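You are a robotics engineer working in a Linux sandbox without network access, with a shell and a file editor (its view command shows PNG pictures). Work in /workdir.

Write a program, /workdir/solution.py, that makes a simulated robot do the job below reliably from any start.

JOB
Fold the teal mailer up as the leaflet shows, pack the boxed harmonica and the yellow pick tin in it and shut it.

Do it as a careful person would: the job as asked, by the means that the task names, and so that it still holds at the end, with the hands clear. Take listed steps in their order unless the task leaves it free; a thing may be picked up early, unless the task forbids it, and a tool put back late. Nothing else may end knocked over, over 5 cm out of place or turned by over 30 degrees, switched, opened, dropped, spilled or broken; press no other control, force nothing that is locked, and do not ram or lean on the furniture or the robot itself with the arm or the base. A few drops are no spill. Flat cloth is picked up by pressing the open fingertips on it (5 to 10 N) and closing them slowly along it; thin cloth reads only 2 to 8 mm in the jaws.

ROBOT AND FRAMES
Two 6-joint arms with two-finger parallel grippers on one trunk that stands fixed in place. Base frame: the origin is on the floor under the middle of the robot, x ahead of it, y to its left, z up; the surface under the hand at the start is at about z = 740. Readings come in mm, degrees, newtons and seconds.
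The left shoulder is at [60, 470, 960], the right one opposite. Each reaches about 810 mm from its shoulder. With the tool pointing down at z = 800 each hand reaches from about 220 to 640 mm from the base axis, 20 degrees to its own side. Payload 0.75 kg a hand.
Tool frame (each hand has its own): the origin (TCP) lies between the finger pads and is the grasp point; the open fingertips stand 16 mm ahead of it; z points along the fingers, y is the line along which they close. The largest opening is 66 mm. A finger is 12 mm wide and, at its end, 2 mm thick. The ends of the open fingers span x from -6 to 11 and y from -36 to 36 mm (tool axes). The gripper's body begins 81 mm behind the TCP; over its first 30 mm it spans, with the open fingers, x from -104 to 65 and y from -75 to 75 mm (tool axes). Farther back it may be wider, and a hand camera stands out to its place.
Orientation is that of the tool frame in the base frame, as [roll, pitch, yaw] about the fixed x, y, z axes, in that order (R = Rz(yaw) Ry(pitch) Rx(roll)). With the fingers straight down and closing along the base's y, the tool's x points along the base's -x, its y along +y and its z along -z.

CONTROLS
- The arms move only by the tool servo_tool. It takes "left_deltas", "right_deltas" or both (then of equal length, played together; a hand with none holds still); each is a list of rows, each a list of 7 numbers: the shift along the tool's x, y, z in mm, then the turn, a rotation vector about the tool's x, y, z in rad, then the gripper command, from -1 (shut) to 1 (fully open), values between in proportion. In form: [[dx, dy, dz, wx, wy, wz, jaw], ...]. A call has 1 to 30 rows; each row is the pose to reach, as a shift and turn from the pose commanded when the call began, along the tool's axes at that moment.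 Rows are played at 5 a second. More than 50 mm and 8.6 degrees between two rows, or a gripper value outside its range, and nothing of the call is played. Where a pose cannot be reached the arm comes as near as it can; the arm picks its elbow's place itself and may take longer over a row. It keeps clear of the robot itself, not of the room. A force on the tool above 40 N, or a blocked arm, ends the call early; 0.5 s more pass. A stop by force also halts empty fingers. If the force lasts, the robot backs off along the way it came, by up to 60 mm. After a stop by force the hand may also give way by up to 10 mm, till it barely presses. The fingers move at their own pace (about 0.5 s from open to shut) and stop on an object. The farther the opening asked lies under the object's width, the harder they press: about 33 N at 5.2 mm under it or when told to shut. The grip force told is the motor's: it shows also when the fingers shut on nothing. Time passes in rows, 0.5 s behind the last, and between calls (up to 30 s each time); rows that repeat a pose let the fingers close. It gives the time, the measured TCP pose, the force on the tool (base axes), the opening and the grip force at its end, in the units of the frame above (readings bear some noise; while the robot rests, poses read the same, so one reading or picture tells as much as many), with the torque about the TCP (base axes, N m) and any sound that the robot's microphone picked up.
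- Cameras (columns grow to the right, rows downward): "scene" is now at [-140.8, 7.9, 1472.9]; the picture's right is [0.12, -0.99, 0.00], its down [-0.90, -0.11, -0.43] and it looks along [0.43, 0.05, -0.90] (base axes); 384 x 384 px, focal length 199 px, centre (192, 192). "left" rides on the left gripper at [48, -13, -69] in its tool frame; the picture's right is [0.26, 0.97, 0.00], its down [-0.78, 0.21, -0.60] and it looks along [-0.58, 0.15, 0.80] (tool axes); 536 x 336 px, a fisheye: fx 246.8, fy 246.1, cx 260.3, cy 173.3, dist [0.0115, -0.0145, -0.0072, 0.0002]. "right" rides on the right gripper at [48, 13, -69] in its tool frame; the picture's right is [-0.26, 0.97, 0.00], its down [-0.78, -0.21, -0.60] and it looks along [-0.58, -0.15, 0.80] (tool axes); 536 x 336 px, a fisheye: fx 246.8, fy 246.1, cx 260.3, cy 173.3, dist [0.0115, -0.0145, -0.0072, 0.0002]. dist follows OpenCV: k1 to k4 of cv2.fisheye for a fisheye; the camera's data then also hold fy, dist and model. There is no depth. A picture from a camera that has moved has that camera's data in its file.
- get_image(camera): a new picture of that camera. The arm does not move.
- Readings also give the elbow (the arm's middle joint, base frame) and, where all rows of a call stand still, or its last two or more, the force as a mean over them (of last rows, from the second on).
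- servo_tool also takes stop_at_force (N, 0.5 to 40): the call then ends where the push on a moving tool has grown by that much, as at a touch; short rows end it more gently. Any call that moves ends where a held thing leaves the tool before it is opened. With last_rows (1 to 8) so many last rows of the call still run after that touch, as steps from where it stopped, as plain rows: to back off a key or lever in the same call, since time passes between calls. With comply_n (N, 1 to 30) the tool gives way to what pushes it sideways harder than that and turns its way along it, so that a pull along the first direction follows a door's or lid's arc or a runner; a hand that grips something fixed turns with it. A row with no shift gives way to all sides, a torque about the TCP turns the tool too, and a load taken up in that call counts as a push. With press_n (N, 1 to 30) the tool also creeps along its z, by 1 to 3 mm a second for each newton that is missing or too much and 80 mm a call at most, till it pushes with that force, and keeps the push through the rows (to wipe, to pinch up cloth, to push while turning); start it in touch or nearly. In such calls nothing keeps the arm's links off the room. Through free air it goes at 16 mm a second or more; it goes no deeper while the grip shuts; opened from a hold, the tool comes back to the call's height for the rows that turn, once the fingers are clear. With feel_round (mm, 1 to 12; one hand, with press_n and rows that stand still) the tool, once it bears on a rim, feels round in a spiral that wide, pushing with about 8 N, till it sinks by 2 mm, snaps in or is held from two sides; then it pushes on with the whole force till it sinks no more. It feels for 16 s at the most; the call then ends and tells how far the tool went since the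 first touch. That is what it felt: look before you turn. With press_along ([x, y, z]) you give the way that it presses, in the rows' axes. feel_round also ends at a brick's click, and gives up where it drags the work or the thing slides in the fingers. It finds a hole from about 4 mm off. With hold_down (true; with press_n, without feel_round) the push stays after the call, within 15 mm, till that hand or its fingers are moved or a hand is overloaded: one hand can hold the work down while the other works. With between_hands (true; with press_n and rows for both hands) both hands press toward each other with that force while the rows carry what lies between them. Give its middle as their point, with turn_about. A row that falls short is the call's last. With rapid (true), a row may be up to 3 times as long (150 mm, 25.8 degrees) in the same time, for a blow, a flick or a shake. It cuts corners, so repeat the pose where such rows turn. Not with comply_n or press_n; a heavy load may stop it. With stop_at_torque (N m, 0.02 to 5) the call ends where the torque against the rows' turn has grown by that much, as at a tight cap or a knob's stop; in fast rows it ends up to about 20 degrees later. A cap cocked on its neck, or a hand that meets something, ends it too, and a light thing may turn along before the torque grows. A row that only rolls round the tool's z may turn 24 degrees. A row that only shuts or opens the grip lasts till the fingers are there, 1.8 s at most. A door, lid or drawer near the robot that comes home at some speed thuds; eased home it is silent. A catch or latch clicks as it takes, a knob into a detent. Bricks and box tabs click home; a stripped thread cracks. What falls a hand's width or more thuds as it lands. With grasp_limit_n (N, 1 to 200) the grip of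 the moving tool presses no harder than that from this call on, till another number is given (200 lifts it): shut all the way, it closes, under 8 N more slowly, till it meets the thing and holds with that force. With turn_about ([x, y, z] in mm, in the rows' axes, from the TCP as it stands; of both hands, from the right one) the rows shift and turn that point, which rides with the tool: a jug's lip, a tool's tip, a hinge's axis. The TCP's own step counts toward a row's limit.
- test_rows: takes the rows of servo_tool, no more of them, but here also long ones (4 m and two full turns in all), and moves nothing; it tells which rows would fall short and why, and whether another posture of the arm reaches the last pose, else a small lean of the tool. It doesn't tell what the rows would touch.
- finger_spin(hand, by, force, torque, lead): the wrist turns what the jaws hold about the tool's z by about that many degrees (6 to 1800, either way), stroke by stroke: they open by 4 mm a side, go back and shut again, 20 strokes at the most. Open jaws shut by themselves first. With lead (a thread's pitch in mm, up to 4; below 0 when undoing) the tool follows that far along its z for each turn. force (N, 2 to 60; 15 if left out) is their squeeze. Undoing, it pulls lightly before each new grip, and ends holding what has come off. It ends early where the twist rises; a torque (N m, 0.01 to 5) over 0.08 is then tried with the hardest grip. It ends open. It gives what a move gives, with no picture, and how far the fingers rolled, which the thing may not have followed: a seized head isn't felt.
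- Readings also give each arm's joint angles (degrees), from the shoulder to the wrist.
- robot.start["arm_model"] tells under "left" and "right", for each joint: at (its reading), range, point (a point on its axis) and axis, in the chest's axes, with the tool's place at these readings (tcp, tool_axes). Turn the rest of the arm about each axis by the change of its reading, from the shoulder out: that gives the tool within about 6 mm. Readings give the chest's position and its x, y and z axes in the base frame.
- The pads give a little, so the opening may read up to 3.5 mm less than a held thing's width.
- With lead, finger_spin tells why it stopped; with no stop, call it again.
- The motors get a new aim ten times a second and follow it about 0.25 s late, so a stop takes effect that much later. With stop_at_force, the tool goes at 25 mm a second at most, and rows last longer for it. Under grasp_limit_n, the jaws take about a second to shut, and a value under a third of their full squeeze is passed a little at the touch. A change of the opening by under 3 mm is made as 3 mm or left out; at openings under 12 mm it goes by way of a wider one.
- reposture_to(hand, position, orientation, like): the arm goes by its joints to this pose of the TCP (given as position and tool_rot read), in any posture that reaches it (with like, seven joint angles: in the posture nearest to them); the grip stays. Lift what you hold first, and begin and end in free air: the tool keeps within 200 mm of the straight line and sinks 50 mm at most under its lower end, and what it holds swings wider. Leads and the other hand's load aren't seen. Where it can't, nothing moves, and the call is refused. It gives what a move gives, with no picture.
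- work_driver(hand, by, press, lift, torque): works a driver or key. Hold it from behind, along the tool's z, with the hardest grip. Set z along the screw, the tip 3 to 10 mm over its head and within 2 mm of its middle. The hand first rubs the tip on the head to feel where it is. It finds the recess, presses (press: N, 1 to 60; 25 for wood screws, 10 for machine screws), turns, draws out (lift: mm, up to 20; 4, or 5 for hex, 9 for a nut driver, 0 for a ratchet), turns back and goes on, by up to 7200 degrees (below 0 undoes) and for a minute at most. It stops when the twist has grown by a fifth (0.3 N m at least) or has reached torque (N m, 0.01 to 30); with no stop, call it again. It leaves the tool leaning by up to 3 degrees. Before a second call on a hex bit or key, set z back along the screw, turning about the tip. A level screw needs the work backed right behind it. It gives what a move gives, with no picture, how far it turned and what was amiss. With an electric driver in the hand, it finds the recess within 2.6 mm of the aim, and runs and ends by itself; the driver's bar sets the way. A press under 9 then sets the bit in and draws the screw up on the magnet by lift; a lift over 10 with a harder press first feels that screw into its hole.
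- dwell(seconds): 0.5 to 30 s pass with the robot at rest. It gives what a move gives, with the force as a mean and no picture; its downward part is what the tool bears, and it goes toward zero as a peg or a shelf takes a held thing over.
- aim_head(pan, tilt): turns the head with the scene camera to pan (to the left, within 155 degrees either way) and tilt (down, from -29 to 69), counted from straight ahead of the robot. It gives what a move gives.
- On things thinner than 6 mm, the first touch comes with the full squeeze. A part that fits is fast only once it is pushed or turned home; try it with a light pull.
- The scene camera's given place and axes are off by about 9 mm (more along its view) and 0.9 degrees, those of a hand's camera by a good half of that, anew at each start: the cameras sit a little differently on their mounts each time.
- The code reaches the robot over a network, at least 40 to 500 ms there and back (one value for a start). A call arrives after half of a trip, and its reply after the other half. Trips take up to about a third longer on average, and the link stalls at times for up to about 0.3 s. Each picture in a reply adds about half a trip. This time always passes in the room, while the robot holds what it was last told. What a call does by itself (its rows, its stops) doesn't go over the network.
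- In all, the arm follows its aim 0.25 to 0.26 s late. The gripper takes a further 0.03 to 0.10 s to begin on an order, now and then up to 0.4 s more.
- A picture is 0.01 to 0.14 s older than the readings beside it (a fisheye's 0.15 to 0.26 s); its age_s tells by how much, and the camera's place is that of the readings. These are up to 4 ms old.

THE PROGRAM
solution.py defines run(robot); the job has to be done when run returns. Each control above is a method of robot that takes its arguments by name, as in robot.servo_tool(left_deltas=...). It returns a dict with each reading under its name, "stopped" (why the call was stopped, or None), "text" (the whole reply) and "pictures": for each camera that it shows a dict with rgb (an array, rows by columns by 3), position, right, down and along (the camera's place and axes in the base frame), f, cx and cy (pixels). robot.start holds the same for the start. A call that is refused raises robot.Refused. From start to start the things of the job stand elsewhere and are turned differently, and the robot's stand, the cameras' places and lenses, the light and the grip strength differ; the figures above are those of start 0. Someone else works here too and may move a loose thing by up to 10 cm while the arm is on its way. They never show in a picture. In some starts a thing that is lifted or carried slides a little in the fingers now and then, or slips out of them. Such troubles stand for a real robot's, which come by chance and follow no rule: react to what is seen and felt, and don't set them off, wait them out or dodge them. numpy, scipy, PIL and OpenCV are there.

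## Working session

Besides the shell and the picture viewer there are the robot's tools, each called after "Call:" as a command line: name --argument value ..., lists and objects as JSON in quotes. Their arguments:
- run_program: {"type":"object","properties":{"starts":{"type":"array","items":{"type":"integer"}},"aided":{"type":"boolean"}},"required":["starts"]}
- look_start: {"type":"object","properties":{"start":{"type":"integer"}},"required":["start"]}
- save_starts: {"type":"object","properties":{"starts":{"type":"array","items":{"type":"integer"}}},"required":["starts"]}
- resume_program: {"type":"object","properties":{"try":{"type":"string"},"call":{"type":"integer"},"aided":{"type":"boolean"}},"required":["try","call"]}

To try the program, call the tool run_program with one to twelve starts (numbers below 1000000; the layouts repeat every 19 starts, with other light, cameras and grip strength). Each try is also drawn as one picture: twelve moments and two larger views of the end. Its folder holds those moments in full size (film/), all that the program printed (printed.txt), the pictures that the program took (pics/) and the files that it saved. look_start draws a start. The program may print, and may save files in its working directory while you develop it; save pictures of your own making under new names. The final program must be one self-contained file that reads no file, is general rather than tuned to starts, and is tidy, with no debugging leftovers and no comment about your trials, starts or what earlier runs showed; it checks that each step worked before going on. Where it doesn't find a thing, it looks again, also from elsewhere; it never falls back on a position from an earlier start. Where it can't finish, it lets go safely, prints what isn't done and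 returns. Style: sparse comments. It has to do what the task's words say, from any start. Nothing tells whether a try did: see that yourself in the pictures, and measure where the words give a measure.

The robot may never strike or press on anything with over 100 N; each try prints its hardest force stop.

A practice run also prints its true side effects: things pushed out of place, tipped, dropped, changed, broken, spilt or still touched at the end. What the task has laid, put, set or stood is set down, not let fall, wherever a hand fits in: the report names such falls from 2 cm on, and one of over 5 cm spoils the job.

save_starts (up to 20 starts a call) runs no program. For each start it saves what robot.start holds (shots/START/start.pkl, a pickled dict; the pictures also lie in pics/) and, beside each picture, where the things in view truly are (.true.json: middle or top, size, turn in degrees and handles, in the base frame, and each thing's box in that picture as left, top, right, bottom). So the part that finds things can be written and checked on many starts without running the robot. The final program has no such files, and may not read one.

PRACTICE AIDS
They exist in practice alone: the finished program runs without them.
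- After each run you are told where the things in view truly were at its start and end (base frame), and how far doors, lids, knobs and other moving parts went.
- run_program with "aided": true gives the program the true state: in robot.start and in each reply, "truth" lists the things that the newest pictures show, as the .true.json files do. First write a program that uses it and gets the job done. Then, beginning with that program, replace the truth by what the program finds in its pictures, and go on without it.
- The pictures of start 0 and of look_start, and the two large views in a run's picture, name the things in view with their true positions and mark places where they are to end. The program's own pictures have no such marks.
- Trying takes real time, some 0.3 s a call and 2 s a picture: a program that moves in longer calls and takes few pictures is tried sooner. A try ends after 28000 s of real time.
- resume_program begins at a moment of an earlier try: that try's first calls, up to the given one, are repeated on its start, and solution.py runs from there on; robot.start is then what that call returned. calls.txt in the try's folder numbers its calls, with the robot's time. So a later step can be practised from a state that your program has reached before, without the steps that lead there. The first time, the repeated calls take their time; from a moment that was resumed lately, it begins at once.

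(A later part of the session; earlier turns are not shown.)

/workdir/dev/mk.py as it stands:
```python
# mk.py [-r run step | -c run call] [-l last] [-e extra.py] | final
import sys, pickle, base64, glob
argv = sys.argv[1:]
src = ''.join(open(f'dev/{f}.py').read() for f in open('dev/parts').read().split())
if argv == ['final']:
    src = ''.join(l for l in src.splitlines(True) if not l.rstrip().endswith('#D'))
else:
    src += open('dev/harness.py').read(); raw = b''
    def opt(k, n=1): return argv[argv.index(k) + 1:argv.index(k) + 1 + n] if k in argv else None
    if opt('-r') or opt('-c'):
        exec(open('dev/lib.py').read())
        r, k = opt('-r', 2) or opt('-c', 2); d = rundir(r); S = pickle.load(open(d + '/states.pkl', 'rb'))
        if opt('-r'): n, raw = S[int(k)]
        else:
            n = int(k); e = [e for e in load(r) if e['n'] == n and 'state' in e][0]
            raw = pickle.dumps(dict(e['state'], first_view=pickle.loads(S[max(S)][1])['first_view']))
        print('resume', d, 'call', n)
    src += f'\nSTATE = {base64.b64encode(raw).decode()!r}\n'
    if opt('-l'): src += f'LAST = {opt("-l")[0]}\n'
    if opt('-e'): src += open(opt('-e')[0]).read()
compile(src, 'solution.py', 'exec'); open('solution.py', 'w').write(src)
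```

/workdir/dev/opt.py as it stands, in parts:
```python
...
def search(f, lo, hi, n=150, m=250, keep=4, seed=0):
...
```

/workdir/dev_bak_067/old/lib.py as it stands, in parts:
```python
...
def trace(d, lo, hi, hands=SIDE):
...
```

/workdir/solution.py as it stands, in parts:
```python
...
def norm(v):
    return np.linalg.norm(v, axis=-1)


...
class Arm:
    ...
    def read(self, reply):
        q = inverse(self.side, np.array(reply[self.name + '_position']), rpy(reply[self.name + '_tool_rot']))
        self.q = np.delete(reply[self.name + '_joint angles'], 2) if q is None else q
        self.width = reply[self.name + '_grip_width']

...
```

View /workdir/v/a.png

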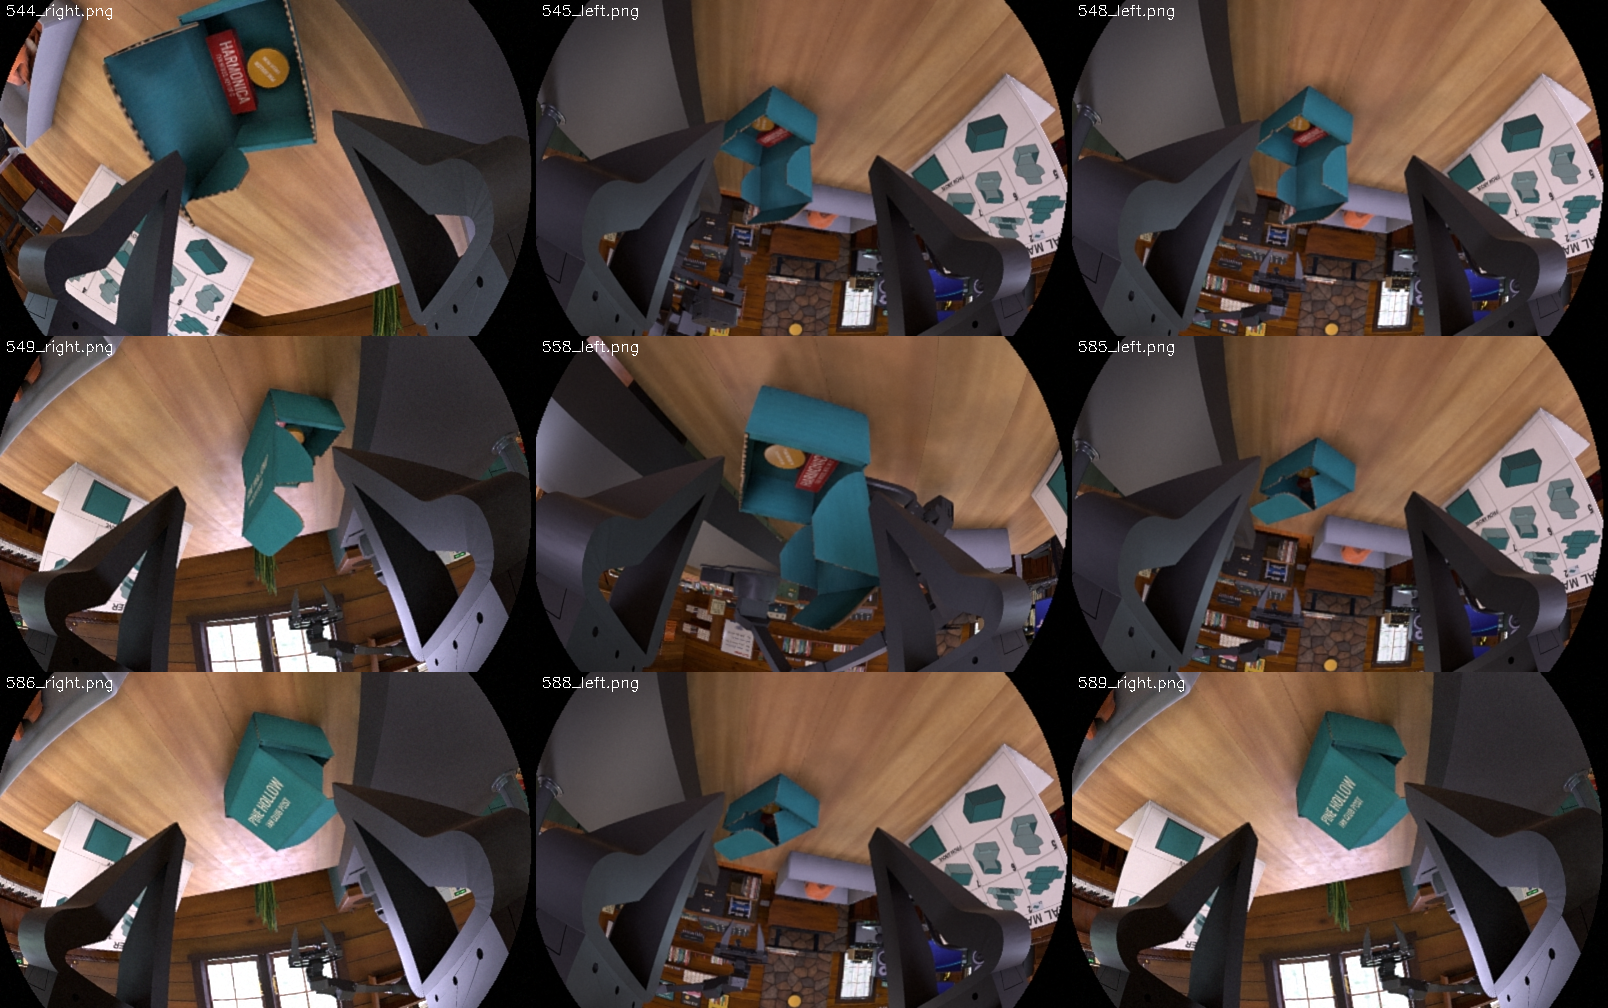

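```bash
cd /workdir && sed -n '485,530p' runs/077_start50/calls.txt | awk '{printf "%s:%s:%s ", $1,$2,substr($4,1,3)}'; echo; sed -n '1,12p' runs/077_start50/calls.txt; python3 dev/mk.py; cat dev/tr.sh; cat dev/dry.py; cat dev/geo.py
```

```text
485:1123.5:ser 486:1128.0:ser 487:1128.3:get 488:1128.8:get 489:1134.8:ser 490:1136.2:ser 491:1136.5:get 492:1137.0:get 493:1143.8:ser 494:1145.7:ser 495:1146.7:ser 496:1147.7:ser 497:1148.7:ser 498:1150.9:ser 499:1153.5:ser 500:1153.9:get 501:1157.7:ser 502:1159.1:ser 503:1160.1:ser 504:1161.1:ser 505:1162.1:ser 506:1163.7:ser 507:1166.5:ser 508:1169.2:ser 509:1171.4:ser 510:1173.2:ser 511:1175.2:ser 512:1177.0:ser 513:1178.6:ser 514:1180.0:ser 515:1181.1:ser 516:1182.1:ser 517:1183.1:ser 518:1184.1:ser 519:1185.5:ser 520:1186.6:ser 521:1187.6:ser 522:1188.8:ser 523:1189.8:ser 524:1193.0:ser 525:1199.7:ser 526:1201.1:ser 527:1201.5:get 528:1202.0:get 529:1205.6:ser 530:1205.9:get 
1 0.2 s get_image
2 4.3 s servo_tool
3 7.5 s servo_tool
4 7.8 s get_image
5 12.9 s servo_tool
6 13.2 s get_image
7 17.6 s servo_tool
8 17.9 s get_image
9 24.9 s servo_tool
10 25.2 s get_image
11 28.2 s servo_tool
12 28.5 s get_image
# tr.sh run from to : trace lines between two calls
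awk -v a=$2 -v b=$3 '/^[0-9]/{n=$1} n>=a && n<=b' runs/$1/trace.txt | grep -v ' pic [a-z]*$' | sed -E "s/TEXT //; s/'stops so far[^']*',? ?//; s/\[\]//; s/; the commanded pose.*//; s/ \(the readings.*//; s/ (harm|tin)=[^ ]*/${4:+&}/g" | cut -c1-190
# dry.py 'code' : runs steps without the robot and reports what comes near
exec(open('dev/lib.py').read())
class Fake: start = pickle.load(open('shots/4/start.pkl', 'rb'))
b = Bot(Fake); b.n = 0; b.box = Box((334, 8, 9))
ROWS = []; LIM = 6; FING = False; SEEN = {}; QUIET = False
def play(s, paths, **kw):
    s.n += 1; near = {}
    n = len(next(iter(paths.values())))
    for i in range(n):
        for a, path in paths.items():
            q, w = path[i]
            if abs(q - a.aim).max() > 25: near['JUMP'] = round(abs(q - a.aim).max())
            a.aim = a.q = q; a.goal = w; a.width = max(w.gap, getattr(s, 'thick', 3))
        if QUIET or i % 3 and i != n - 1: continue
        for a in paths:
            o = s.other(a).goal
            for k, v in clear(a.name, *a.goal[:3], s.box, None, o[:3], lim=LIM).items():
                if k == 'JOINT': near[k] = v
                elif FING or k[0] != 'f' or '/o' in k or 'plate' in k or 'BASKET' in k: near[a.name[0] + ':' + k] = min(v, near.get(a.name[0] + ':' + k, 99))
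    if kw.get('grasp_limit_n') == 7: s.clicks += 2
    ROWS.append((copy.deepcopy(s.box), [a.goal[:3] for a in s.arms]))
    f = sys._getframe(1)
    while f.f_code.co_name in ('play', 'swing', 'follow', 'go', 'reach', 'both', 'look_from', 'inspect'): f = f.f_back
    if near: print(s.n, f'{f.f_code.co_name}:{f.f_lineno}', ''.join(a.name[0] for a in paths), n, near)
Bot.play = play
def see(b, arms, *changed, far=16):
    f = sys._getframe(1)
    if f.f_code.co_name == 'pry': b.box.fold[f.f_locals['name']] += 11
    return [None]
def best_fit(b, *a): return b.box
def locate(thing, view, *a):
    b.thick = thing.width
    return 1, np.array([*b.box.at] if len(a) > 2 else SPOTS[thing.name], float)
SPOTS = {'harmonica': (400, 360, 30), 'pick tin': (335, -280, 0)}
class FV: warm = known = np.ones((9, 9)); pixels = staticmethod(lambda P: P[:, :2] * 0)
Bot.view = lambda s, a=None: FV
def pic(*ns, **kw): cv2.imwrite('v/d.png', np.vstack([draw(ROWS[n - 1][0], ROWS[n - 1][1], **kw) for n in ns]))
def put(a, w): a.goal = w; a.aim = a.q = a.joints(w)
for a in b.arms: put(a, parked(a))
Arm.error = lambda s: np.zeros(3)
def steps(lo, hi):
    global QUIET
    for i, (what, f, *args) in enumerate(plan(b)):
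        if 0 < i <= hi:
            QUIET = i < lo; b.thick = 3
            if not QUIET: print('==', i, what)
            f(b, *args)
exec(sys.argv[1])
from scipy.spatial import ConvexHull
def cuboid(x, y, z): return np.array([[a, b, c] for a in x for b in y for c in z], float)
def hand_hulls(w):
    H = {}
    for s in (1, -1):
        P = []
        for k, xa, xb, ya, yb in ((0, -1.2, 8.5, 0, 2.2), (60, -23.1, 20.7, 6.1, 27.8), (97, -25, 25, 8, 30)):
            P += [[x, s * (w / 2 + y), 15.7 - k] for x in (xa, xb) for y in (ya, yb)]
        H['f+' if s > 0 else 'f-'] = np.array(P)
    H['rail'] = cuboid((-15, 17), (-75, 75), (-80, -106))
    H['mount'] = cuboid((-104, -62), (-23, 23), (-97, -150))
    H['arm'] = cuboid((-62, -20), (-23, 23), (-118, -155))
    H['cam'] = cuboid((36, 66), (-26, 26), (-64, -92))
    H['body'] = cuboid((-27, 29), (-33, 33), (-106, -225))
    return {k: v - TIP for k, v in H.items()}
def dense(P, ds=6):
    h = ConvexHull(P); out = []
    for tri in P[h.simplices]:
        n = int(max(np.linalg.norm(tri - np.roll(tri, 1, 0), axis=1)) / ds) + 1
        out += [tri[0] + (tri[1] - tri[0]) * i / n + (tri[2] - tri[0]) * j / n for i in range(n + 1) for j in range(n + 1 - i)]
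    return np.unique(np.round(out), axis=0), np.unique(h.equations.round(5), axis=0)
_HC = {}
def hand(w):
    w = round(w)
    if w not in _HC: _HC[w] = {k: (*dense(v, 8), v) for k, v in hand_hulls(w).items()}
    return _HC[w]
def panel_points(ds=6):
    out = {}
    for n, (_, _, _, line) in PANELS.items():
        L = np.array(line, np.float32); lo, hi = L.min(0), L.max(0)
        P = [(x, y) for x in np.arange(lo[0], hi[0], ds) for y in np.arange(lo[1], hi[1], ds) if cv2.pointPolygonTest(L, (float(x), float(y)), False) >= 0]
        for a, c in zip(L, np.roll(L, 1, 0)): P += list(np.linspace(a, c, int(np.linalg.norm(a - c) / 2.5) + 2))
        out[n] = np.c_[np.array(P), np.full(len(P), CARD)]
    return out
PP = panel_points()
def sdist(P, eq): return (eq[:, :3] @ P.T + eq[:, 3:]).max(0).min()
def clear(h, p, R, w, box=None, fold=None, other=None, lim=12, fine=False):
    rd = (lambda v: round(v, 1)) if fine else round
    """near things of a hand pose"""
    out = {}
    q = inverse(SIDE[h], p - R @ TIP, R)
    if q is None: out['REACH'] = 0
    elif not (q[1] < 66 and q[2] > 28 and 8 < q[4] < 120 and abs(q[5]) < 166 and abs(q[3]) < 166): out['JOINT'] = tuple(q.round().astype(int).tolist())
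    H = hand(w)
    if box is not None: BP = {n: (PP[n] @ G.T + t - p) @ R for n, G, t in zip(NAMES, *box.frames(fold))}
    for k, (P, eq, V) in H.items():
        Q = P @ R.T + p
        z = (V @ R.T + p)[:, 2].min() - TABLE
        if z < lim and (k[0] != 'f' or z < -1): out[k + '/table'] = rd(z)
        d = np.maximum(Q[:, 0] - 177, Q[:, 2] - 835).min()
        if d < lim: out[k + '/plate'] = rd(d)
        d = norm(Q - np.clip(Q, [360, -563, 700], [720, -313, 830])).min()
        if d < 25: out[k + '/BASKET'] = rd(d)
        if box is not None:
            for n, S in BP.items():
                d = sdist(S, eq) - CARD
                if d < (lim if k[0] != 'f' or fine else 3): out[k + '/' + n] = rd(d)
        if other is not None:
            p2, R2, w2 = other
            for k2, (_, eq2, _) in hand(w2).items():
                d = sdist((Q - p2) @ R2, eq2)
                if d < lim + 8: out[k + '/o' + k2] = rd(d)
    return out
def draw(box, hands, fold=None, views=((0, 90), (-90, 0), (180, 0), (-130, 30)), sc=1.0, size=420):
    faces = []
    for n, G, t in zip(NAMES, *box.frames(fold)):
        L = np.array(PANELS[n][3]); faces.append((np.c_[L, np.full(len(L), CARD)] @ G.T + t, (150, 150, 40)))
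    for p, R, w in hands:
        for k, V in hand_hulls(w).items():
            Q = V @ R.T + p
            faces += [(Q[s], (60, 60, 200) if k == 'cam' else (110, 110, 110)) for s in ConvexHull(V).simplices]
    ims = []
    for az, el in views:
        d = rot(Z, az) @ rot(Y, -el) @ X if el != 90 else Z
        r = np.cross(Z, d) if el != 90 else -Y
        r /= np.linalg.norm(r); u = np.cross(d, r)
        im = np.full((size, size, 3), 235, np.uint8); zb = np.full((size, size), -1e9); c0 = np.r_[box.at[:2], TABLE + 70]
        gx, gy = np.meshgrid(np.arange(size), np.arange(size))
        for P, col in faces:
            Q = np.c_[(P - c0) @ r * sc + size / 2, -(P - c0) @ u * sc + size / 2, (P - c0) @ d]
            m = np.zeros((size, size), np.uint8); cv2.fillPoly(m, [np.round(Q[:, :2]).astype(np.int32)], 1)
            e = np.zeros((size, size), np.uint8)
            if col[0] == 150: cv2.polylines(e, [np.round(Q[:, :2]).astype(np.int32)], True, 1)
            k = np.linalg.lstsq(np.c_[Q[:, :2], np.ones(len(Q))], Q[:, 2], rcond=1e-6)[0]
            z = np.clip(k[0] * gx + k[1] * gy + k[2], Q[:, 2].min(), Q[:, 2].max())
            n = np.linalg.svd(P - P.mean(0))[2][2]
            w = (m > 0) & (z > zb); zb[w] = z[w]; im[w] = np.array(col) * (.6 + .4 * abs(n @ np.array([.3, .5, .81]))); im[w & (e > 0)] = 0
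        if el == 0: cv2.line(im, (0, int(size / 2 + 70 * sc)), (size, int(size / 2 + 70 * sc)), (0, 100, 200))
        ims.append(im)
    return np.hstack(ims)
```

Call:
run_program --starts '[50]' --aided true

```text
start 50: the program ran to its end; ended at 1176 s after 505 calls; force stops 0; side effects: none; picture: runs/078_start50/film.png
truly, at the start (base frame, mm): teal mailer middle [342.0, -42.0, 741.0], turned -57.0 degrees; boxed harmonica middle [428.0, 423.0, 750.0], turned 67.0 degrees; teal mailer inside top [345.0, -40.0, 743.0], turned -57.0 degrees; yellow pick tin middle [335.0, -280.0, 748.0], turned -90.0 degrees; teal mailer left back ear middle [353.0, 93.0, 741.0], turned to 0.0 degrees (shut 90.0, open 0.0); teal mailer left wall top middle [259.0, 86.0, 741.0], turned to 0.0 degrees (shut 90.0, open 0.0); teal mailer left outer wall middle [278.0, 58.0, 741.0], turned to -0.0 degrees (shut 90.0, open 0.0); teal mailer left inner wall middle [241.0, 114.0, 741.0], turned to 0.0 degrees (shut 90.0, open 0.0); teal mailer left lid wing middle [429.0, 131.0, 741.0], turned to 0.0 degrees (shut 90.0, open 0.0); teal mailer front wall middle [271.0, -87.0, 741.0], turned to 0.0 degrees (shut 90.0, open 0.0); teal mailer right front ear middle [331.0, -178.0, 741.0], turned to -0.0 degrees (shut 90.0, open 0.0); teal mailer right outer wall middle [406.0, -143.0, 741.0], turned to -0.0 degrees (shut 90.0, open 0.0); teal mailer back wall middle [413.0, 3.0, 741.0], turned to -0.0 degrees (shut 90.0, open 0.0); teal mailer right wall top middle [424.0, -171.0, 741.0], turned to 0.0 degrees (shut 90.0, open 0.0); teal mailer lid middle [482.0, 47.0, 741.0], turned to -0.0 degrees (shut 90.0, open 0.0); teal mailer left front ear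 middle [214.0, 4.0, 741.0], turned to -0.0 degrees (shut 90.0, open 0.0)
truly, at the end (base frame, mm): teal mailer right wall top middle [255.0, -110.0, 802.0], turned to 91.6 degrees (shut 90.0, open 0.0); teal mailer right outer wall middle [253.0, -113.0, 772.0], turned to 89.6 degrees (shut 90.0, open 0.0); teal mailer right lid wing middle [261.0, -102.0, 778.0], turned to 94.6 degrees (shut 90.0, open 0.0); teal mailer right inner wall middle [257.0, -106.0, 772.0], turned to 87.7 degrees (shut 90.0, open 0.0); teal mailer left wall top middle [342.0, 37.0, 802.0], turned to 92.9 degrees (shut 90.0, open 0.0); teal mailer back wall middle [344.0, -63.0, 772.0], turned to 91.2 degrees (shut 90.0, open 0.0); teal mailer lid middle [298.0, -37.0, 800.0], turned to 91.4 degrees (shut 90.0, open 0.0); teal mailer left outer wall middle [343.0, 40.0, 772.0], turned to 89.6 degrees (shut 90.0, open 0.0); orange t-shirt middle [556.0, -435.0, 776.0], its own corners (two of the hem, then the upper outer ends) [[560.0, -514.0, 745.0], [552.0, -442.0, 745.0], [654.0, -386.0, 745.0], [479.0, -490.0, 745.0]], the middle of its top edge [579.0, -351.0, 749.0], 20% lying open; shirt basket middle [565.0, -438.0, 785.0], turned 0.0 degrees; teal mailer front wall middle [252.0, -9.0, 772.0], turned to 89.2 degrees (shut 90.0, open 0.0)
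truly, parts that move: teal mailer left back ear turns from 90 (shut) to 0 (open) degrees: 0 at the start, -31.8 to 143.3 on the way, 89.5 at the end; teal mailer left wall top turns from 90 (shut) to 0 (open) degrees: 0 at the start, 0 to 99.3 on the way, 92.9 at the end; teal mailer left outer wall turns from 90 (shut) to 0 (open) degrees: -0 at the start, -0 to 90.4 on the way, 89.6 at the end; teal mailer left inner wall turns from 90 (shut) to 0 (open) degrees: 0 at the start, 0 to 112.2 on the way, 86.4 at the end; teal mailer left lid wing turns from 90 (shut) to 0 (open) degrees: 0 at the start, -0.8 to 161.9 on the way, 95.1 at the end; teal mailer front wall turns from 90 (shut) to 0 (open) degrees: 0 at the start, 0 to 147.7 on the way, 89.2 at the end; teal mailer right front ear turns from 90 (shut) to 0 (open) degrees: -0 at the start, -31 to 142.1 on the way, 89.5 at the end; teal mailer right outer wall turns from 90 (shut) to 0 (open) degrees: -0 at the start, -0.2 to 90.5 on the way, 89.6 at the end
pried front 5
pried front 17
pried left back ear 22
END
```

```bash
cd /workdir; md5sum solution.py dev/final_v2.py; ls runs | tail -4; grep -n '==' runs/078_start50/trace.txt; N=$(grep '== 12' runs/078_start50/trace.txt | grep -o '[0-9]*)' | tr -d ')'); bash dev/tr.sh 078_start50 $N 999
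```

```text
b7ab6cf93bd94f0c37dc04b82bf8d121  solution.py
884afa1625445937ebe8aca3adf838ed  dev/final_v2.py
077_start55
077_start56
077_start57
078_start50
1:== 0 find the mailer (after call 0)
36:== 1 raise the front wall (after call 31)
129:== 2 raise the back wall (after call 102)
181:== 3 fold the left ears in (after call 143)
222:== 4 fold the right ears in (after call 179)
264:== 5 raise, roll and lock the right side wall (after call 216)
317:== 6 raise, roll and lock the left side wall (after call 264)
382:== 7 bend the tuck flap (after call 323)
404:== 8 bend the left wing (after call 342)
436:== 9 bend the right wing (after call 370)
480:== 10 pack the harmonica (after call 408)
528:== 11 pack the pick tin (after call 448)
560:== 12 shut the lid (after call 473)
473 lies_inside:1561 r24:143,-210,240 e-2,1,0 w65.8
== 12 shut the lid (after call 473)
474 survey:950 l3:-149,289,240 e-2,-1,0 w66.1 r3:143,-211,240 e-2,0,0 w65.8
   # see 2 far16 372/373-1 309,-34,-30 jump -2,0,0 err 10,2,1 *Lw=94(95) *Rw=94(95)
477 shut_lid:1599 r25:101,-57,102 e1,3,2 w55.7
478 shut_lid:1600 r5:74,3,52 e0,3,4 w55.7
479 settle:353 r1:74,3,52 e0,3,4 w55.7
480 settle:353 r1:75,3,51 e1,3,3 w55.7
481 settle:353 r1:76,3,51 e2,3,3 w55.7
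482 shut_lid:1601 r7:57,0,40 e3,0,-2 w55.7
483 shut_lid:1602 l9:-18,159,142 e2,-1,2 w66.1
   # see 1 far16 170/172-0 308,-34,-30 jump -1,1,0 err 9,2,1 *lid=-15(-15) *tuck=56(57)
485 shut_lid:1604 l11:61,22,237 e-1,-1,0 w40.9
486 shut_lid:1605 l3:73,17,211 e1,1,1 w40.9
487 settle:353 l1:74,17,211 e1,1,1 w40.9
488 settle:353 l1:73,17,210 e1,1,0 w40.9
489 shut_lid:1610 l4:68,14,198 e1,0,-1 w40.9 lid=-12 tuck=64
490 shut_lid:1610 l12:19,14,182 e0,1,-1 w40.9 B=91 lid=8 tuck=71
491 shut_lid:1610 l9:-5,14,158 e1,1,0 w40.9 lid=21 tuck=83
492 shut_lid:1610 l7:-12,14,137 e3,1,4 w43.7 lid=30 tuck=97
493 shut_lid:1610 l5:-17,13,119 e2,0,4 w44.0 box=299/-37/-31/0/0 lid=39 tuck=105
494 shut_lid:1610 l4:-17,14,107 e1,1,2 w42.0 box=300/-36/-31/0/0 lid=45 tuck=114
495 shut_lid:1610 l3:-16,14,100 e2,1,4 w44.8 lid=47 tuck=116
496 shut_lid:1610 l3:-16,14,93 e3,1,6 w45.9 lid=52 tuck=118
497 shut_lid:1610 l3:-19,13,84 e1,0,5 w49.8 box=300/-37/-31/0/0 lid=59 tuck=113
498 shut_lid:1610 l3:-20,12,77 e0,-2,4 w55.7 lid=65 tuck=108
499 shut_lid:1613 l5:-26,15,86 e2,3,1 w65.8 box=299/-36/-31/0/0 tuck=105
500 shut_lid:1614 l11:-31,15,65 e2,2,-1 w65.5 box=298/-36/-31/0/0 lid=91 tuck=88
501 shut_lid:1616 l5:-27,28,131 e1,-1,-5 w65.8
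502 shut_lid:1617 r5:103,-58,97 e3,2,-3 w55.7
503 survey:950 l27:-145,291,238 e0,0,-2 w65.8 r27:148,-210,238 e-1,0,-2 w65.8
   # see 2 far16 252/252-0 307,-35,-30 jump -1,-1,0 err 9,1,1 *lid=92(91)
```

```bash
cd /workdir && cat > dev/probe.py <<'E'
import numpy as np
def run(robot):
    s = robot.start
    for k in ('left_position','left_tool_rot','left_grip_width','left_ft_force','right_position','right_ft_force','stopped'): print(k, s.get(k))
    T = {}
    for cam in ('left', 'right', 'scene'):
        r = robot.get_image(camera=cam)
        for t in r.get('truth') or []: T[t['name']] = t
    for n, t in T.items():
        if 'shirt' in n: continue
        print(n.replace('teal mailer ', ''), np.round(t.get('centre', [0]), 1).tolist(), 'now', t.get('now'), 'yaw', t.get('yaw'), 'tilt', t.get('tilt'))
E
cp dev/probe.py solution.py
```

```text
(no output)
```

Call:
resume_program --try "077_start50" --call 511 --aided true

```text
start 50: the program ran to its end; ended at 1177 s after 3 calls; force stops 0; side effects: fan box back is still touched; fan box flap is still touched; picture: runs/079_start50/film.png
truly, at the start (base frame, mm): teal mailer middle [342.0, -42.0, 741.0], turned -57.0 degrees; boxed harmonica middle [428.0, 423.0, 750.0], turned 67.0 degrees; teal mailer inside top [345.0, -40.0, 743.0], turned -57.0 degrees; yellow pick tin middle [335.0, -280.0, 748.0], turned -90.0 degrees; teal mailer left back ear middle [353.0, 93.0, 741.0], turned to 0.0 degrees (shut 90.0, open 0.0); teal mailer left wall top middle [259.0, 86.0, 741.0], turned to 0.0 degrees (shut 90.0, open 0.0); teal mailer left outer wall middle [278.0, 58.0, 741.0], turned to -0.0 degrees (shut 90.0, open 0.0); teal mailer left inner wall middle [241.0, 114.0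, 741.0], turned to 0.0 degrees (shut 90.0, open 0.0); teal mailer left lid wing middle [429.0, 131.0, 741.0], turned to 0.0 degrees (shut 90.0, open 0.0); teal mailer front wall middle [271.0, -87.0, 741.0], turned to 0.0 degrees (shut 90.0, open 0.0); teal mailer right front ear middle [331.0, -178.0, 741.0], turned to -0.0 degrees (shut 90.0, open 0.0); teal mailer right outer wall middle [406.0, -143.0, 741.0], turned to -0.0 degrees (shut 90.0, open 0.0); teal mailer back wall middle [413.0, 3.0, 741.0], turned to -0.0 degrees (shut 90.0, open 0.0); teal mailer right wall top middle [424.0, -171.0, 741.0], turned to 0.0 degrees (shut 90.0, open 0.0); teal mailer lid middle [482.0, 47.0, 741.0], turned to -0.0 degrees (shut 90.0, open 0.0); teal mailer left front ear middle [214.0, 4.0, 741.0], turned to -0.0 degrees (shut 90.0, open 0.0)
truly, at the end (base frame, mm): teal mailer middle [294.0, -52.0, 775.0], turned -122.0 degrees; teal mailer tuck flap middle [279.0, -42.0, 853.0], turned to 65.8 degrees (shut 90.0, open 0.0); teal mailer front wall middle [275.0, -40.0, 832.0], turned to 90.8 degrees (shut 90.0, open 0.0); teal mailer back wall middle [345.0, -85.0, 765.0], turned to 89.8 degrees (shut 90.0, open 0.0); teal mailer lid middle [331.0, -75.0, 825.0], turned to 84.0 degrees (shut 90.0, open 0.0); teal mailer left back ear middle [375.0, -2.0, 779.0], turned to 89.5 degrees (shut 90.0, open 0.0); teal mailer left front ear middle [336.0, 22.0, 816.0], turned to 89.5 degrees (shut 90.0, open 0.0); teal mailer left lid wing middle [358.0, -3.0, 810.0], turned to 94.7 degrees (shut 90.0, open 0.0); teal mailer left wall top middle [372.0, -1.0, 822.0], turned to 89.8 degrees (shut 90.0, open 0.0); teal mailer left inner wall middle [354.0, 6.0, 799.0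], turned to 89.5 degrees (shut 90.0, open 0.0); teal mailer left outer wall middle [358.0, 12.0, 799.0], turned to 89.5 degrees (shut 90.0, open 0.0); teal mailer right lid wing middle [277.0, -130.0, 810.0], turned to 94.9 degrees (shut 90.0, open 0.0); teal mailer right wall top middle [281.0, -145.0, 822.0], turned to 91.0 degrees (shut 90.0, open 0.0); teal mailer right inner wall middle [267.0, -131.0, 799.0], turned to 88.3 degrees (shut 90.0, open 0.0); teal mailer right outer wall middle [263.0, -137.0, 799.0], turned to 89.5 degrees (shut 90.0, open 0.0); orange t-shirt middle [556.0, -435.0, 776.0], its own corners (two of the hem, then the upper outer ends) [[560.0, -514.0, 745.0], [552.0, -442.0, 745.0], [654.0, -386.0, 745.0], [479.0, -490.0, 745.0]], the middle of its top edge [579.0, -351.0, 749.0], 20% lying open
truly, parts that move: teal mailer left back ear turns from 90 (shut) to 0 (open) degrees: 0 at the start, -33.6 to 142.1 on the way, 89.5 at the end; teal mailer left wall top turns from 90 (shut) to 0 (open) degrees: 0 at the start, 0 to 99.3 on the way, 89.8 at the end; teal mailer left outer wall turns from 90 (shut) to 0 (open) degrees: -0 at the start, -0 to 90.4 on the way, 89.5 at the end; teal mailer left inner wall turns from 90 (shut) to 0 (open) degrees: 0 at the start, 0 to 108.2 on the way, 89.5 at the end; teal mailer left lid wing turns from 90 (shut) to 0 (open) degrees: 0 at the start, 0 to 161.2 on the way, 94.7 at the end; teal mailer front wall turns from 90 (shut) to 0 (open) degrees: 0 at the start, 0 to 146.7 on the way, 90.8 at the end; teal mailer right front ear turns from 90 (shut) to 0 (open) degrees: -0 at the start, -27.9 to 154.5 on the way, 89.5 at the end; teal mailer right outer wall turns from 90 (shut) to 0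 (open) degrees: -0 at the start, -0 to 90.5 on the way, 89.5 at the end
left_position [286.1, -25.6, 870.9]
left_tool_rot [160.5, 16.2, 60.7]
left_grip_width 42.0
left_ft_force [-13.4, 15.0, 13.0]
right_position [388.2, -93.2, 792.0]
right_ft_force [10.4, -5.1, -8.5]
stopped None
teal mailer [294.0, -52.0, 775.0] now None yaw -122.0 tilt 39
boxed harmonica [322.0, -73.0, 762.0] now None yaw 58.0 tilt 39
inside [0] now None yaw -122.0 tilt None
yellow pick tin [296.0, -50.0, 787.0] now None yaw -100.0 tilt 39
tuck flap [279.0, -42.0, 853.0] now 65.8 yaw None tilt None
front wall [275.0, -40.0, 832.0] now 90.8 yaw None tilt None
back wall [345.0, -85.0, 765.0] now 89.8 yaw None tilt None
lid [331.0, -75.0, 825.0] now 84.0 yaw None tilt None
left back ear [375.0, -2.0, 779.0] now 89.5 yaw None tilt None
left front ear [336.0, 22.0, 816.0] now 89.5 yaw None tilt None
left lid wing [358.0, -3.0, 810.0] now 94.7 yaw None tilt None
left wall top [372.0, -1.0, 822.0] now 89.8 yaw None tilt None
left inner wall [354.0, 6.0, 799.0] now 89.5 yaw None tilt None
left outer wall [358.0, 12.0, 799.0] now 89.5 yaw None tilt None
right back ear [284.0, -146.0, 779.0] now 89.5 yaw None tilt None
right front ear [244.0, -121.0, 816.0] now 89.5 yaw None tilt None
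right lid wing [277.0, -130.0, 810.0] now 94.9 yaw None tilt None
right wall top [281.0, -145.0, 822.0] now 91.0 yaw None tilt None
right inner wall [267.0, -131.0, 799.0] now 88.3 yaw None tilt None
right outer wall [263.0, -137.0, 799.0] now 89.5 yaw None tilt None
```

```bash
cd /workdir; cat > dev/probe.py <<'E'
import numpy as np
def run(robot):
    s = robot.start
    print({k: s.get(k) for k in ('left_position','left_grip_width','left_ft_force','right_position','right_tool_rot','right_ft_force','stopped')})
    T = {}
    for cam in ('left', 'right', 'scene'):
        r = robot.get_image(camera=cam)
        for t in r.get('truth') or []: T[t['name']] = t
    for n, t in T.items():
        if n in ('teal mailer', 'teal mailer lid', 'teal mailer tuck flap', 'teal mailer back wall', 'boxed harmonica', 'yellow pick tin'):
            print(n.replace('teal mailer ', ''), np.round(t.get('centre', [0]), 1).tolist(), 'now', t.get('now'), 'yaw', t.get('yaw'), 'tilt', t.get('tilt'))
E
cp dev/probe.py solution.py; ls runs/079_start50/pics
```

```text
571_left.json
571_left.png
572_right.json
572_right.png
573_scene.json
573_scene.png
```

Call:
resume_program --try "077_start50" --call 508 --aided true

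```text
start 50: the program ran to its end; ended at 1171 s after 3 calls; force stops 0; side effects: fan box back is still touched; fan box flap is still touched; picture: runs/080_start50/film.png
truly, at the start (base frame, mm): teal mailer middle [342.0, -42.0, 741.0], turned -57.0 degrees; boxed harmonica middle [428.0, 423.0, 750.0], turned 67.0 degrees; teal mailer inside top [345.0, -40.0, 743.0], turned -57.0 degrees; yellow pick tin middle [335.0, -280.0, 748.0], turned -90.0 degrees; teal mailer left back ear middle [353.0, 93.0, 741.0], turned to 0.0 degrees (shut 90.0, open 0.0); teal mailer left wall top middle [259.0, 86.0, 741.0], turned to 0.0 degrees (shut 90.0, open 0.0); teal mailer left outer wall middle [278.0, 58.0, 741.0], turned to -0.0 degrees (shut 90.0, open 0.0); teal mailer left inner wall middle [241.0, 114.0, 741.0], turned to 0.0 degrees (shut 90.0, open 0.0); teal mailer left lid wing middle [429.0, 131.0, 741.0], turned to 0.0 degrees (shut 90.0, open 0.0); teal mailer front wall middle [271.0, -87.0, 741.0], turned to 0.0 degrees (shut 90.0, open 0.0); teal mailer right front ear middle [331.0, -178.0, 741.0], turned to -0.0 degrees (shut 90.0, open 0.0); teal mailer right outer wall middle [406.0, -143.0, 741.0], turned to -0.0 degrees (shut 90.0, open 0.0); teal mailer back wall middle [413.0, 3.0, 741.0], turned to -0.0 degrees (shut 90.0, open 0.0); teal mailer right wall top middle [424.0, -171.0, 741.0], turned to 0.0 degrees (shut 90.0, open 0.0); teal mailer lid middle [482.0, 47.0, 741.0], turned to -0.0 degrees (shut 90.0, open 0.0); teal mailer left front ear middle [214.0, 4.0, 741.0], turned to -0.0 degrees (shut 90.0, open 0.0)
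truly, at the end (base frame, mm): teal mailer middle [295.0, -35.0, 741.0], turned -120.0 degrees; boxed harmonica middle [322.0, -53.0, 753.0], turned 60.0 degrees; teal mailer inside top [299.0, -37.0, 743.0], turned -120.0 degrees; yellow pick tin middle [287.0, -27.0, 751.0], turned -90.0 degrees; teal mailer tuck flap middle [290.0, -32.0, 894.0], turned to 86.4 degrees (shut 90.0, open 0.0); teal mailer back wall middle [341.0, -62.0, 772.0], turned to 91.3 degrees (shut 90.0, open 0.0); teal mailer lid middle [326.0, -53.0, 852.0], turned to 17.1 degrees (shut 90.0, open 0.0); teal mailer left lid wing middle [346.0, 23.0, 845.0], turned to 94.7 degrees (shut 90.0, open 0.0); teal mailer left inner wall middle [336.0, 35.0, 773.0], turned to 89.5 degrees (shut 90.0, open 0.0); teal mailer left wall top middle [338.0, 39.0, 803.0], turned to 89.8 degrees (shut 90.0, open 0.0); teal mailer right lid wing middle [270.0, -107.0, 845.0], turned to 94.9 degrees (shut 90.0, open 0.0); teal mailer right inner wall middle [255.0, -106.0, 772.0], turned to 88.3 degrees (shut 90.0, open 0.0); teal mailer left outer wall middle [340.0, 41.0, 772.0], turned to 89.5 degrees (shut 90.0, open 0.0); teal mailer right wall top middle [253.0, -109.0, 802.0], turned to 91.0 degrees (shut 90.0, open 0.0); teal mailer right outer wall middle [251.0, -112.0, 772.0], turned to 89.6 degrees (shut 90.0, open 0.0); teal mailer front wall middle [249.0, -8.0, 772.0], turned to 89.9 degrees (shut 90.0, open 0.0)
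truly, parts that move: teal mailer left back ear turns from 90 (shut) to 0 (open) degrees: 0 at the start, -33.6 to 142.1 on the way, 89.5 at the end; teal mailer left wall top turns from 90 (shut) to 0 (open) degrees: 0 at the start, 0 to 99.3 on the way, 89.8 at the end; teal mailer left outer wall turns from 90 (shut) to 0 (open) degrees: -0 at the start, -0 to 90.4 on the way, 89.5 at the end; teal mailer left inner wall turns from 90 (shut) to 0 (open) degrees: 0 at the start, 0 to 108.2 on the way, 89.5 at the end; teal mailer left lid wing turns from 90 (shut) to 0 (open) degrees: 0 at the start, 0 to 161.2 on the way, 94.7 at the end; teal mailer front wall turns from 90 (shut) to 0 (open) degrees: 0 at the start, 0 to 146.7 on the way, 89.9 at the end; teal mailer right front ear turns from 90 (shut) to 0 (open) degrees: -0 at the start, -27.9 to 154.5 on the way, 89.5 at the end; teal mailer right outer wall turns from 90 (shut) to 0 (open) degrees: -0 at the start, -0 to 90.5 on the way, 89.6 at the end
{'left_position': [296.5, -15.2, 913.8], 'left_grip_width': 39.8, 'left_ft_force': [6.5, -9.9, 0.9], 'right_position': [365.2, -73.5, 797.2], 'right_tool_rot': [-171.6, -56.2, 141.8], 'right_ft_force': [8.1, 3.9, -4.6], 'stopped': None}
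teal mailer [295.0, -35.0, 741.0] now None yaw -120.0 tilt 0
boxed harmonica [322.0, -53.0, 753.0] now None yaw 60.0 tilt 0
yellow pick tin [287.0, -27.0, 751.0] now None yaw -90.0 tilt 0
tuck flap [290.0, -32.0, 894.0] now 86.4 yaw None tilt None
back wall [341.0, -62.0, 772.0] now 91.3 yaw None tilt None
lid [326.0, -53.0, 852.0] now 17.1 yaw None tilt None
```

Call:
resume_program --try "077_start50" --call 509 --aided true

```text
start 50: the program ran to its end; ended at 1173 s after 3 calls; force stops 0; side effects: fan box back is still touched; fan box flap is still touched; picture: runs/081_start50/film.png
truly, at the start (base frame, mm): teal mailer middle [342.0, -42.0, 741.0], turned -57.0 degrees; boxed harmonica middle [428.0, 423.0, 750.0], turned 67.0 degrees; teal mailer inside top [345.0, -40.0, 743.0], turned -57.0 degrees; yellow pick tin middle [335.0, -280.0, 748.0], turned -90.0 degrees; teal mailer left back ear middle [353.0, 93.0, 741.0], turned to 0.0 degrees (shut 90.0, open 0.0); teal mailer left wall top middle [259.0, 86.0, 741.0], turned to 0.0 degrees (shut 90.0, open 0.0); teal mailer left outer wall middle [278.0, 58.0, 741.0], turned to -0.0 degrees (shut 90.0, open 0.0); teal mailer left inner wall middle [241.0, 114.0, 741.0], turned to 0.0 degrees (shut 90.0, open 0.0); teal mailer left lid wing middle [429.0, 131.0, 741.0], turned to 0.0 degrees (shut 90.0, open 0.0); teal mailer front wall middle [271.0, -87.0, 741.0], turned to 0.0 degrees (shut 90.0, open 0.0); teal mailer right front ear middle [331.0, -178.0, 741.0], turned to -0.0 degrees (shut 90.0, open 0.0); teal mailer right outer wall middle [406.0, -143.0, 741.0], turned to -0.0 degrees (shut 90.0, open 0.0); teal mailer back wall middle [413.0, 3.0, 741.0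], turned to -0.0 degrees (shut 90.0, open 0.0); teal mailer right wall top middle [424.0, -171.0, 741.0], turned to 0.0 degrees (shut 90.0, open 0.0); teal mailer lid middle [482.0, 47.0, 741.0], turned to -0.0 degrees (shut 90.0, open 0.0); teal mailer left front ear middle [214.0, 4.0, 741.0], turned to -0.0 degrees (shut 90.0, open 0.0)
truly, at the end (base frame, mm): teal mailer middle [296.0, -35.0, 744.0], turned -120.0 degrees; boxed harmonica middle [323.0, -54.0, 755.0], turned 60.0 degrees; teal mailer inside top [299.0, -38.0, 746.0], turned -120.0 degrees; yellow pick tin middle [287.0, -28.0, 755.0], turned -90.0 degrees; teal mailer tuck flap middle [290.0, -32.0, 888.0], turned to 91.1 degrees (shut 90.0, open 0.0); teal mailer back wall middle [343.0, -63.0, 772.0], turned to 90.5 degrees (shut 90.0, open 0.0); teal mailer lid middle [328.0, -54.0, 851.0], turned to 24.3 degrees (shut 90.0, open 0.0); teal mailer left lid wing middle [347.0, 21.0, 843.0], turned to 94.7 degrees (shut 90.0, open 0.0); teal mailer left inner wall middle [338.0, 34.0, 775.0], turned to 89.5 degrees (shut 90.0, open 0.0); teal mailer left wall top middle [341.0, 37.0, 805.0], turned to 89.8 degrees (shut 90.0, open 0.0); teal mailer right lid wing middle [272.0, -109.0, 843.0], turned to 94.9 degrees (shut 90.0, open 0.0); teal mailer right inner wall middle [256.0, -107.0, 775.0], turned to 88.3 degrees (shut 90.0, open 0.0); teal mailer left outer wall middle [341.0, 40.0, 775.0], turned to 89.5 degrees (shut 90.0, open 0.0); teal mailer right wall top middle [256.0, -111.0, 805.0], turned to 91.0 degrees (shut 90.0, open 0.0); teal mailer right outer wall middle [253.0, -113.0, 775.0], turned to 89.5 degrees (shut 90.0, open 0.0); teal mailer front wall middle [251.0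, -10.0, 777.0], turned to 89.9 degrees (shut 90.0, open 0.0)
truly, parts that move: teal mailer left back ear turns from 90 (shut) to 0 (open) degrees: 0 at the start, 0 to 0 on the way, 0 at the end; teal mailer left wall top turns from 90 (shut) to 0 (open) degrees: 0 at the start, 0 to 89.8 on the way, 89.8 at the end; teal mailer left outer wall turns from 90 (shut) to 0 (open) degrees: -0 at the start, -0 to 89.6 on the way, 89.5 at the end; teal mailer left inner wall turns from 90 (shut) to 0 (open) degrees: 0 at the start, 0 to 89.5 on the way, 89.5 at the end; teal mailer left lid wing turns from 90 (shut) to 0 (open) degrees: 0 at the start, 0 to 94.7 on the way, 94.7 at the end; teal mailer front wall turns from 90 (shut) to 0 (open) degrees: 0 at the start, 0 to 89.9 on the way, 89.9 at the end; teal mailer right front ear turns from 90 (shut) to 0 (open) degrees: -0 at the start, -0 to -0 on the way, -0 at the end; teal mailer right outer wall turns from 90 (shut) to 0 (open) degrees: -0 at the start, -0 to 89.6 on the way, 89.5 at the end
{'left_position': [296.1, -14.7, 907.0], 'left_grip_width': 43.1, 'left_ft_force': [1.8, 2.4, 20.6], 'right_position': [366.8, -74.6, 797.4], 'right_tool_rot': [-171.7, -56.2, 141.7], 'right_ft_force': [8.4, 2.9, -4.4], 'stopped': None}
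teal mailer [296.0, -35.0, 744.0] now None yaw -120.0 tilt 3
boxed harmonica [323.0, -54.0, 754.0] now None yaw 60.0 tilt 3
yellow pick tin [287.0, -28.0, 754.0] now None yaw -90.0 tilt 3
tuck flap [290.0, -32.0, 889.0] now 91.6 yaw None tilt None
back wall [343.0, -63.0, 772.0] now 90.5 yaw None tilt None
lid [328.0, -54.0, 851.0] now 23.5 yaw None tilt None
```

```bash
cd /workdir && cp dev/final_v2.py solution.py; python3 - <<'E'
import cv2,numpy as np,glob,re
ims=[]
for r in ('080','081'):
    for c in ('left','right'):
        f=sorted(glob.glob(f'runs/{r}_start50/pics/*_{c}.png'))[-1]; im=cv2.imread(f); cv2.putText(im,r+c,(5,15),0,.5,(255,255,255)); ims.append(im)
cv2.imwrite('v/a.png',cv2.resize(np.vstack([np.hstack(ims[:2]),np.hstack(ims[2:])]),None,fx=1.4,fy=1.4))
for f in sorted(glob.glob('runs/*/trace.txt')):
    if int(f[5:8])<58: continue
    t=open(f).read()
    if '== 12' not in t: continue
    L=[l for l in t.split('== 12')[1].split('\n') if ' shut_lid:' in l and re.search(r' l\d+:',l)]
    out=[];lid=tuck=None
    for l in L[3:15]:
        m=re.search(r'lid=(-?\d+)',l); lid=m[1] if m else lid
        m=re.search(r'tuck=(-?\d+)',l); tuck=m[1] if m else tuck
        e=re.search(r' e(\S+)',l)
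        out.append(f'{lid}/{tuck}:{np.linalg.norm([int(x) for x in e[1].split(",")]):.0f}' if e else '-')
    print(f[5:16],*out)
E
```

```text
058_start10 -6/60:4 5/70:5 19/86:8 33/101:3 40/111:4 43/114:2 48/119:3 52/119:3 56/119:4 61/116:5 61/106:5 91/88:3
058_start14 -6/59:5 5/71:6 19/84:9 32/102:5 38/108:6 45/116:5 48/119:6 51/119:8 56/119:9 63/111:6 64/105:4 91/88:4
060_start26 -2/61:2 6/72:3 20/86:5 34/102:3 41/109:3 46/115:2 49/119:1 53/119:1 60/117:1 63/115:2 66/105:4 91/88:3
060_start27 -4/59:4 6/70:7 20/85:9 32/100:8 40/111:5 42/114:7 49/119:6 52/118:8 58/118:8 64/112:8 65/105:2 91/88:2
060_start31 -6/62:1 4/73:4 19/85:6 33/99:3 39/110:1 43/118:1 48/120:1 51/120:2 54/119:6 61/116:6 61/106:5 91/88:3
060_start35 -4/63:1 6/71:2 19/83:4 33/98:2 40/107:3 44/113:4 49/117:4 53/116:5 58/115:6 64/112:5 65/105:3 92/88:3
061_start19 -3/59:2 7/69:3 20/84:5 32/99:3 41/109:2 45/112:3 50/117:4 53/118:6 57/118:8 64/111:6 64/105:3 92/88:2
061_start23 -3/62:1 7/70:3 20/84:5 34/100:4 42/108:3 45/113:2 49/117:2 52/116:3 58/114:4 64/111:3 64/105:4 91/88:3
061_start25 -3/59:2 6/73:2 20/85:5 32/100:4 38/109:4 43/115:5 48/118:4 53/120:4 57/118:6 63/115:5 63/105:3 92/88:3
061_start28 -4/63:2 5/73:2 18/88:4 32/101:3 40/109:2 43/116:3 47/119:4 52/119:4 59/119:3 62/114:4 63/105:4 91/88:4
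061_start30 -2/62:1 7/72:1 20/83:4 33/96:2 40/105:2 46/112:2 50/116:2 54/116:3 57/115:5 64/112:4 64/104:4 91/88:3
061_start36 -2/65:1 7/72:2 20/84:4 35/98:3 42/110:3 47/115:4 51/118:5 54/119:3 56/119:3 60/116:4 60/106:6 91/88:3
062_start37 -12/62:3 6/74:1 20/86:4 32/98:5 42/106:4 47/114:3 50/119:4 52/120:5 55/120:8 61/114:8 64/105:4 91/88:4
064_start21 -13/59:3 5/72:4 18/86:6 31/104:2 37/113:3 42/118:5 48/123:4 52/122:5 56/122:7 62/116:6 62/106:3 91/88:3
064_start29 -11/64:2 7/74:2 21/83:4 33/100:4 40/108:2 44/113:4 49/118:4 53/117:6 59/116:6 64/112:6 66/105:4 91/88:5
064_start32 -13/62:3 6/73:4 20/84:5 32/98:6 40/108:3 44/112:2 48/118:3 52/118:4 56/118:6 64/115:4 64/105:5 91/88:5
064_start33 -12/60:2 6/71:1 20/82:4 34/98:3 41/107:4 44/112:3 49/117:2 52/117:2 57/116:1 62/112:2 62/105:5 91/88:4
064_start34 -10/59:4 8/72:3 21/83:5 34/97:4 42/106:2 45/113:2 48/116:4 54/118:5 58/114:5 64/112:5 64/105:4 91/88:3
064_start37 -12/62:3 6/73:4 20/84:5 33/100:5 41/108:2 45/112:3 50/117:3 53/119:2 56/120:4 61/115:5 60/106:7 91/88:3
066_start37 -12/58:4 5/72:5 19/85:7 33/102:5 40/110:4 43/115:5 48/120:7 52/120:7 59/117:7 63/112:5 63/105:3 91/88:3
078_start50 -12/64:1 8/71:1 21/83:1 30/97:5 39/105:4 45/114:2 47/116:5 52/118:7 59/113:5 65/108:4 65/105:4 91/88:3
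```

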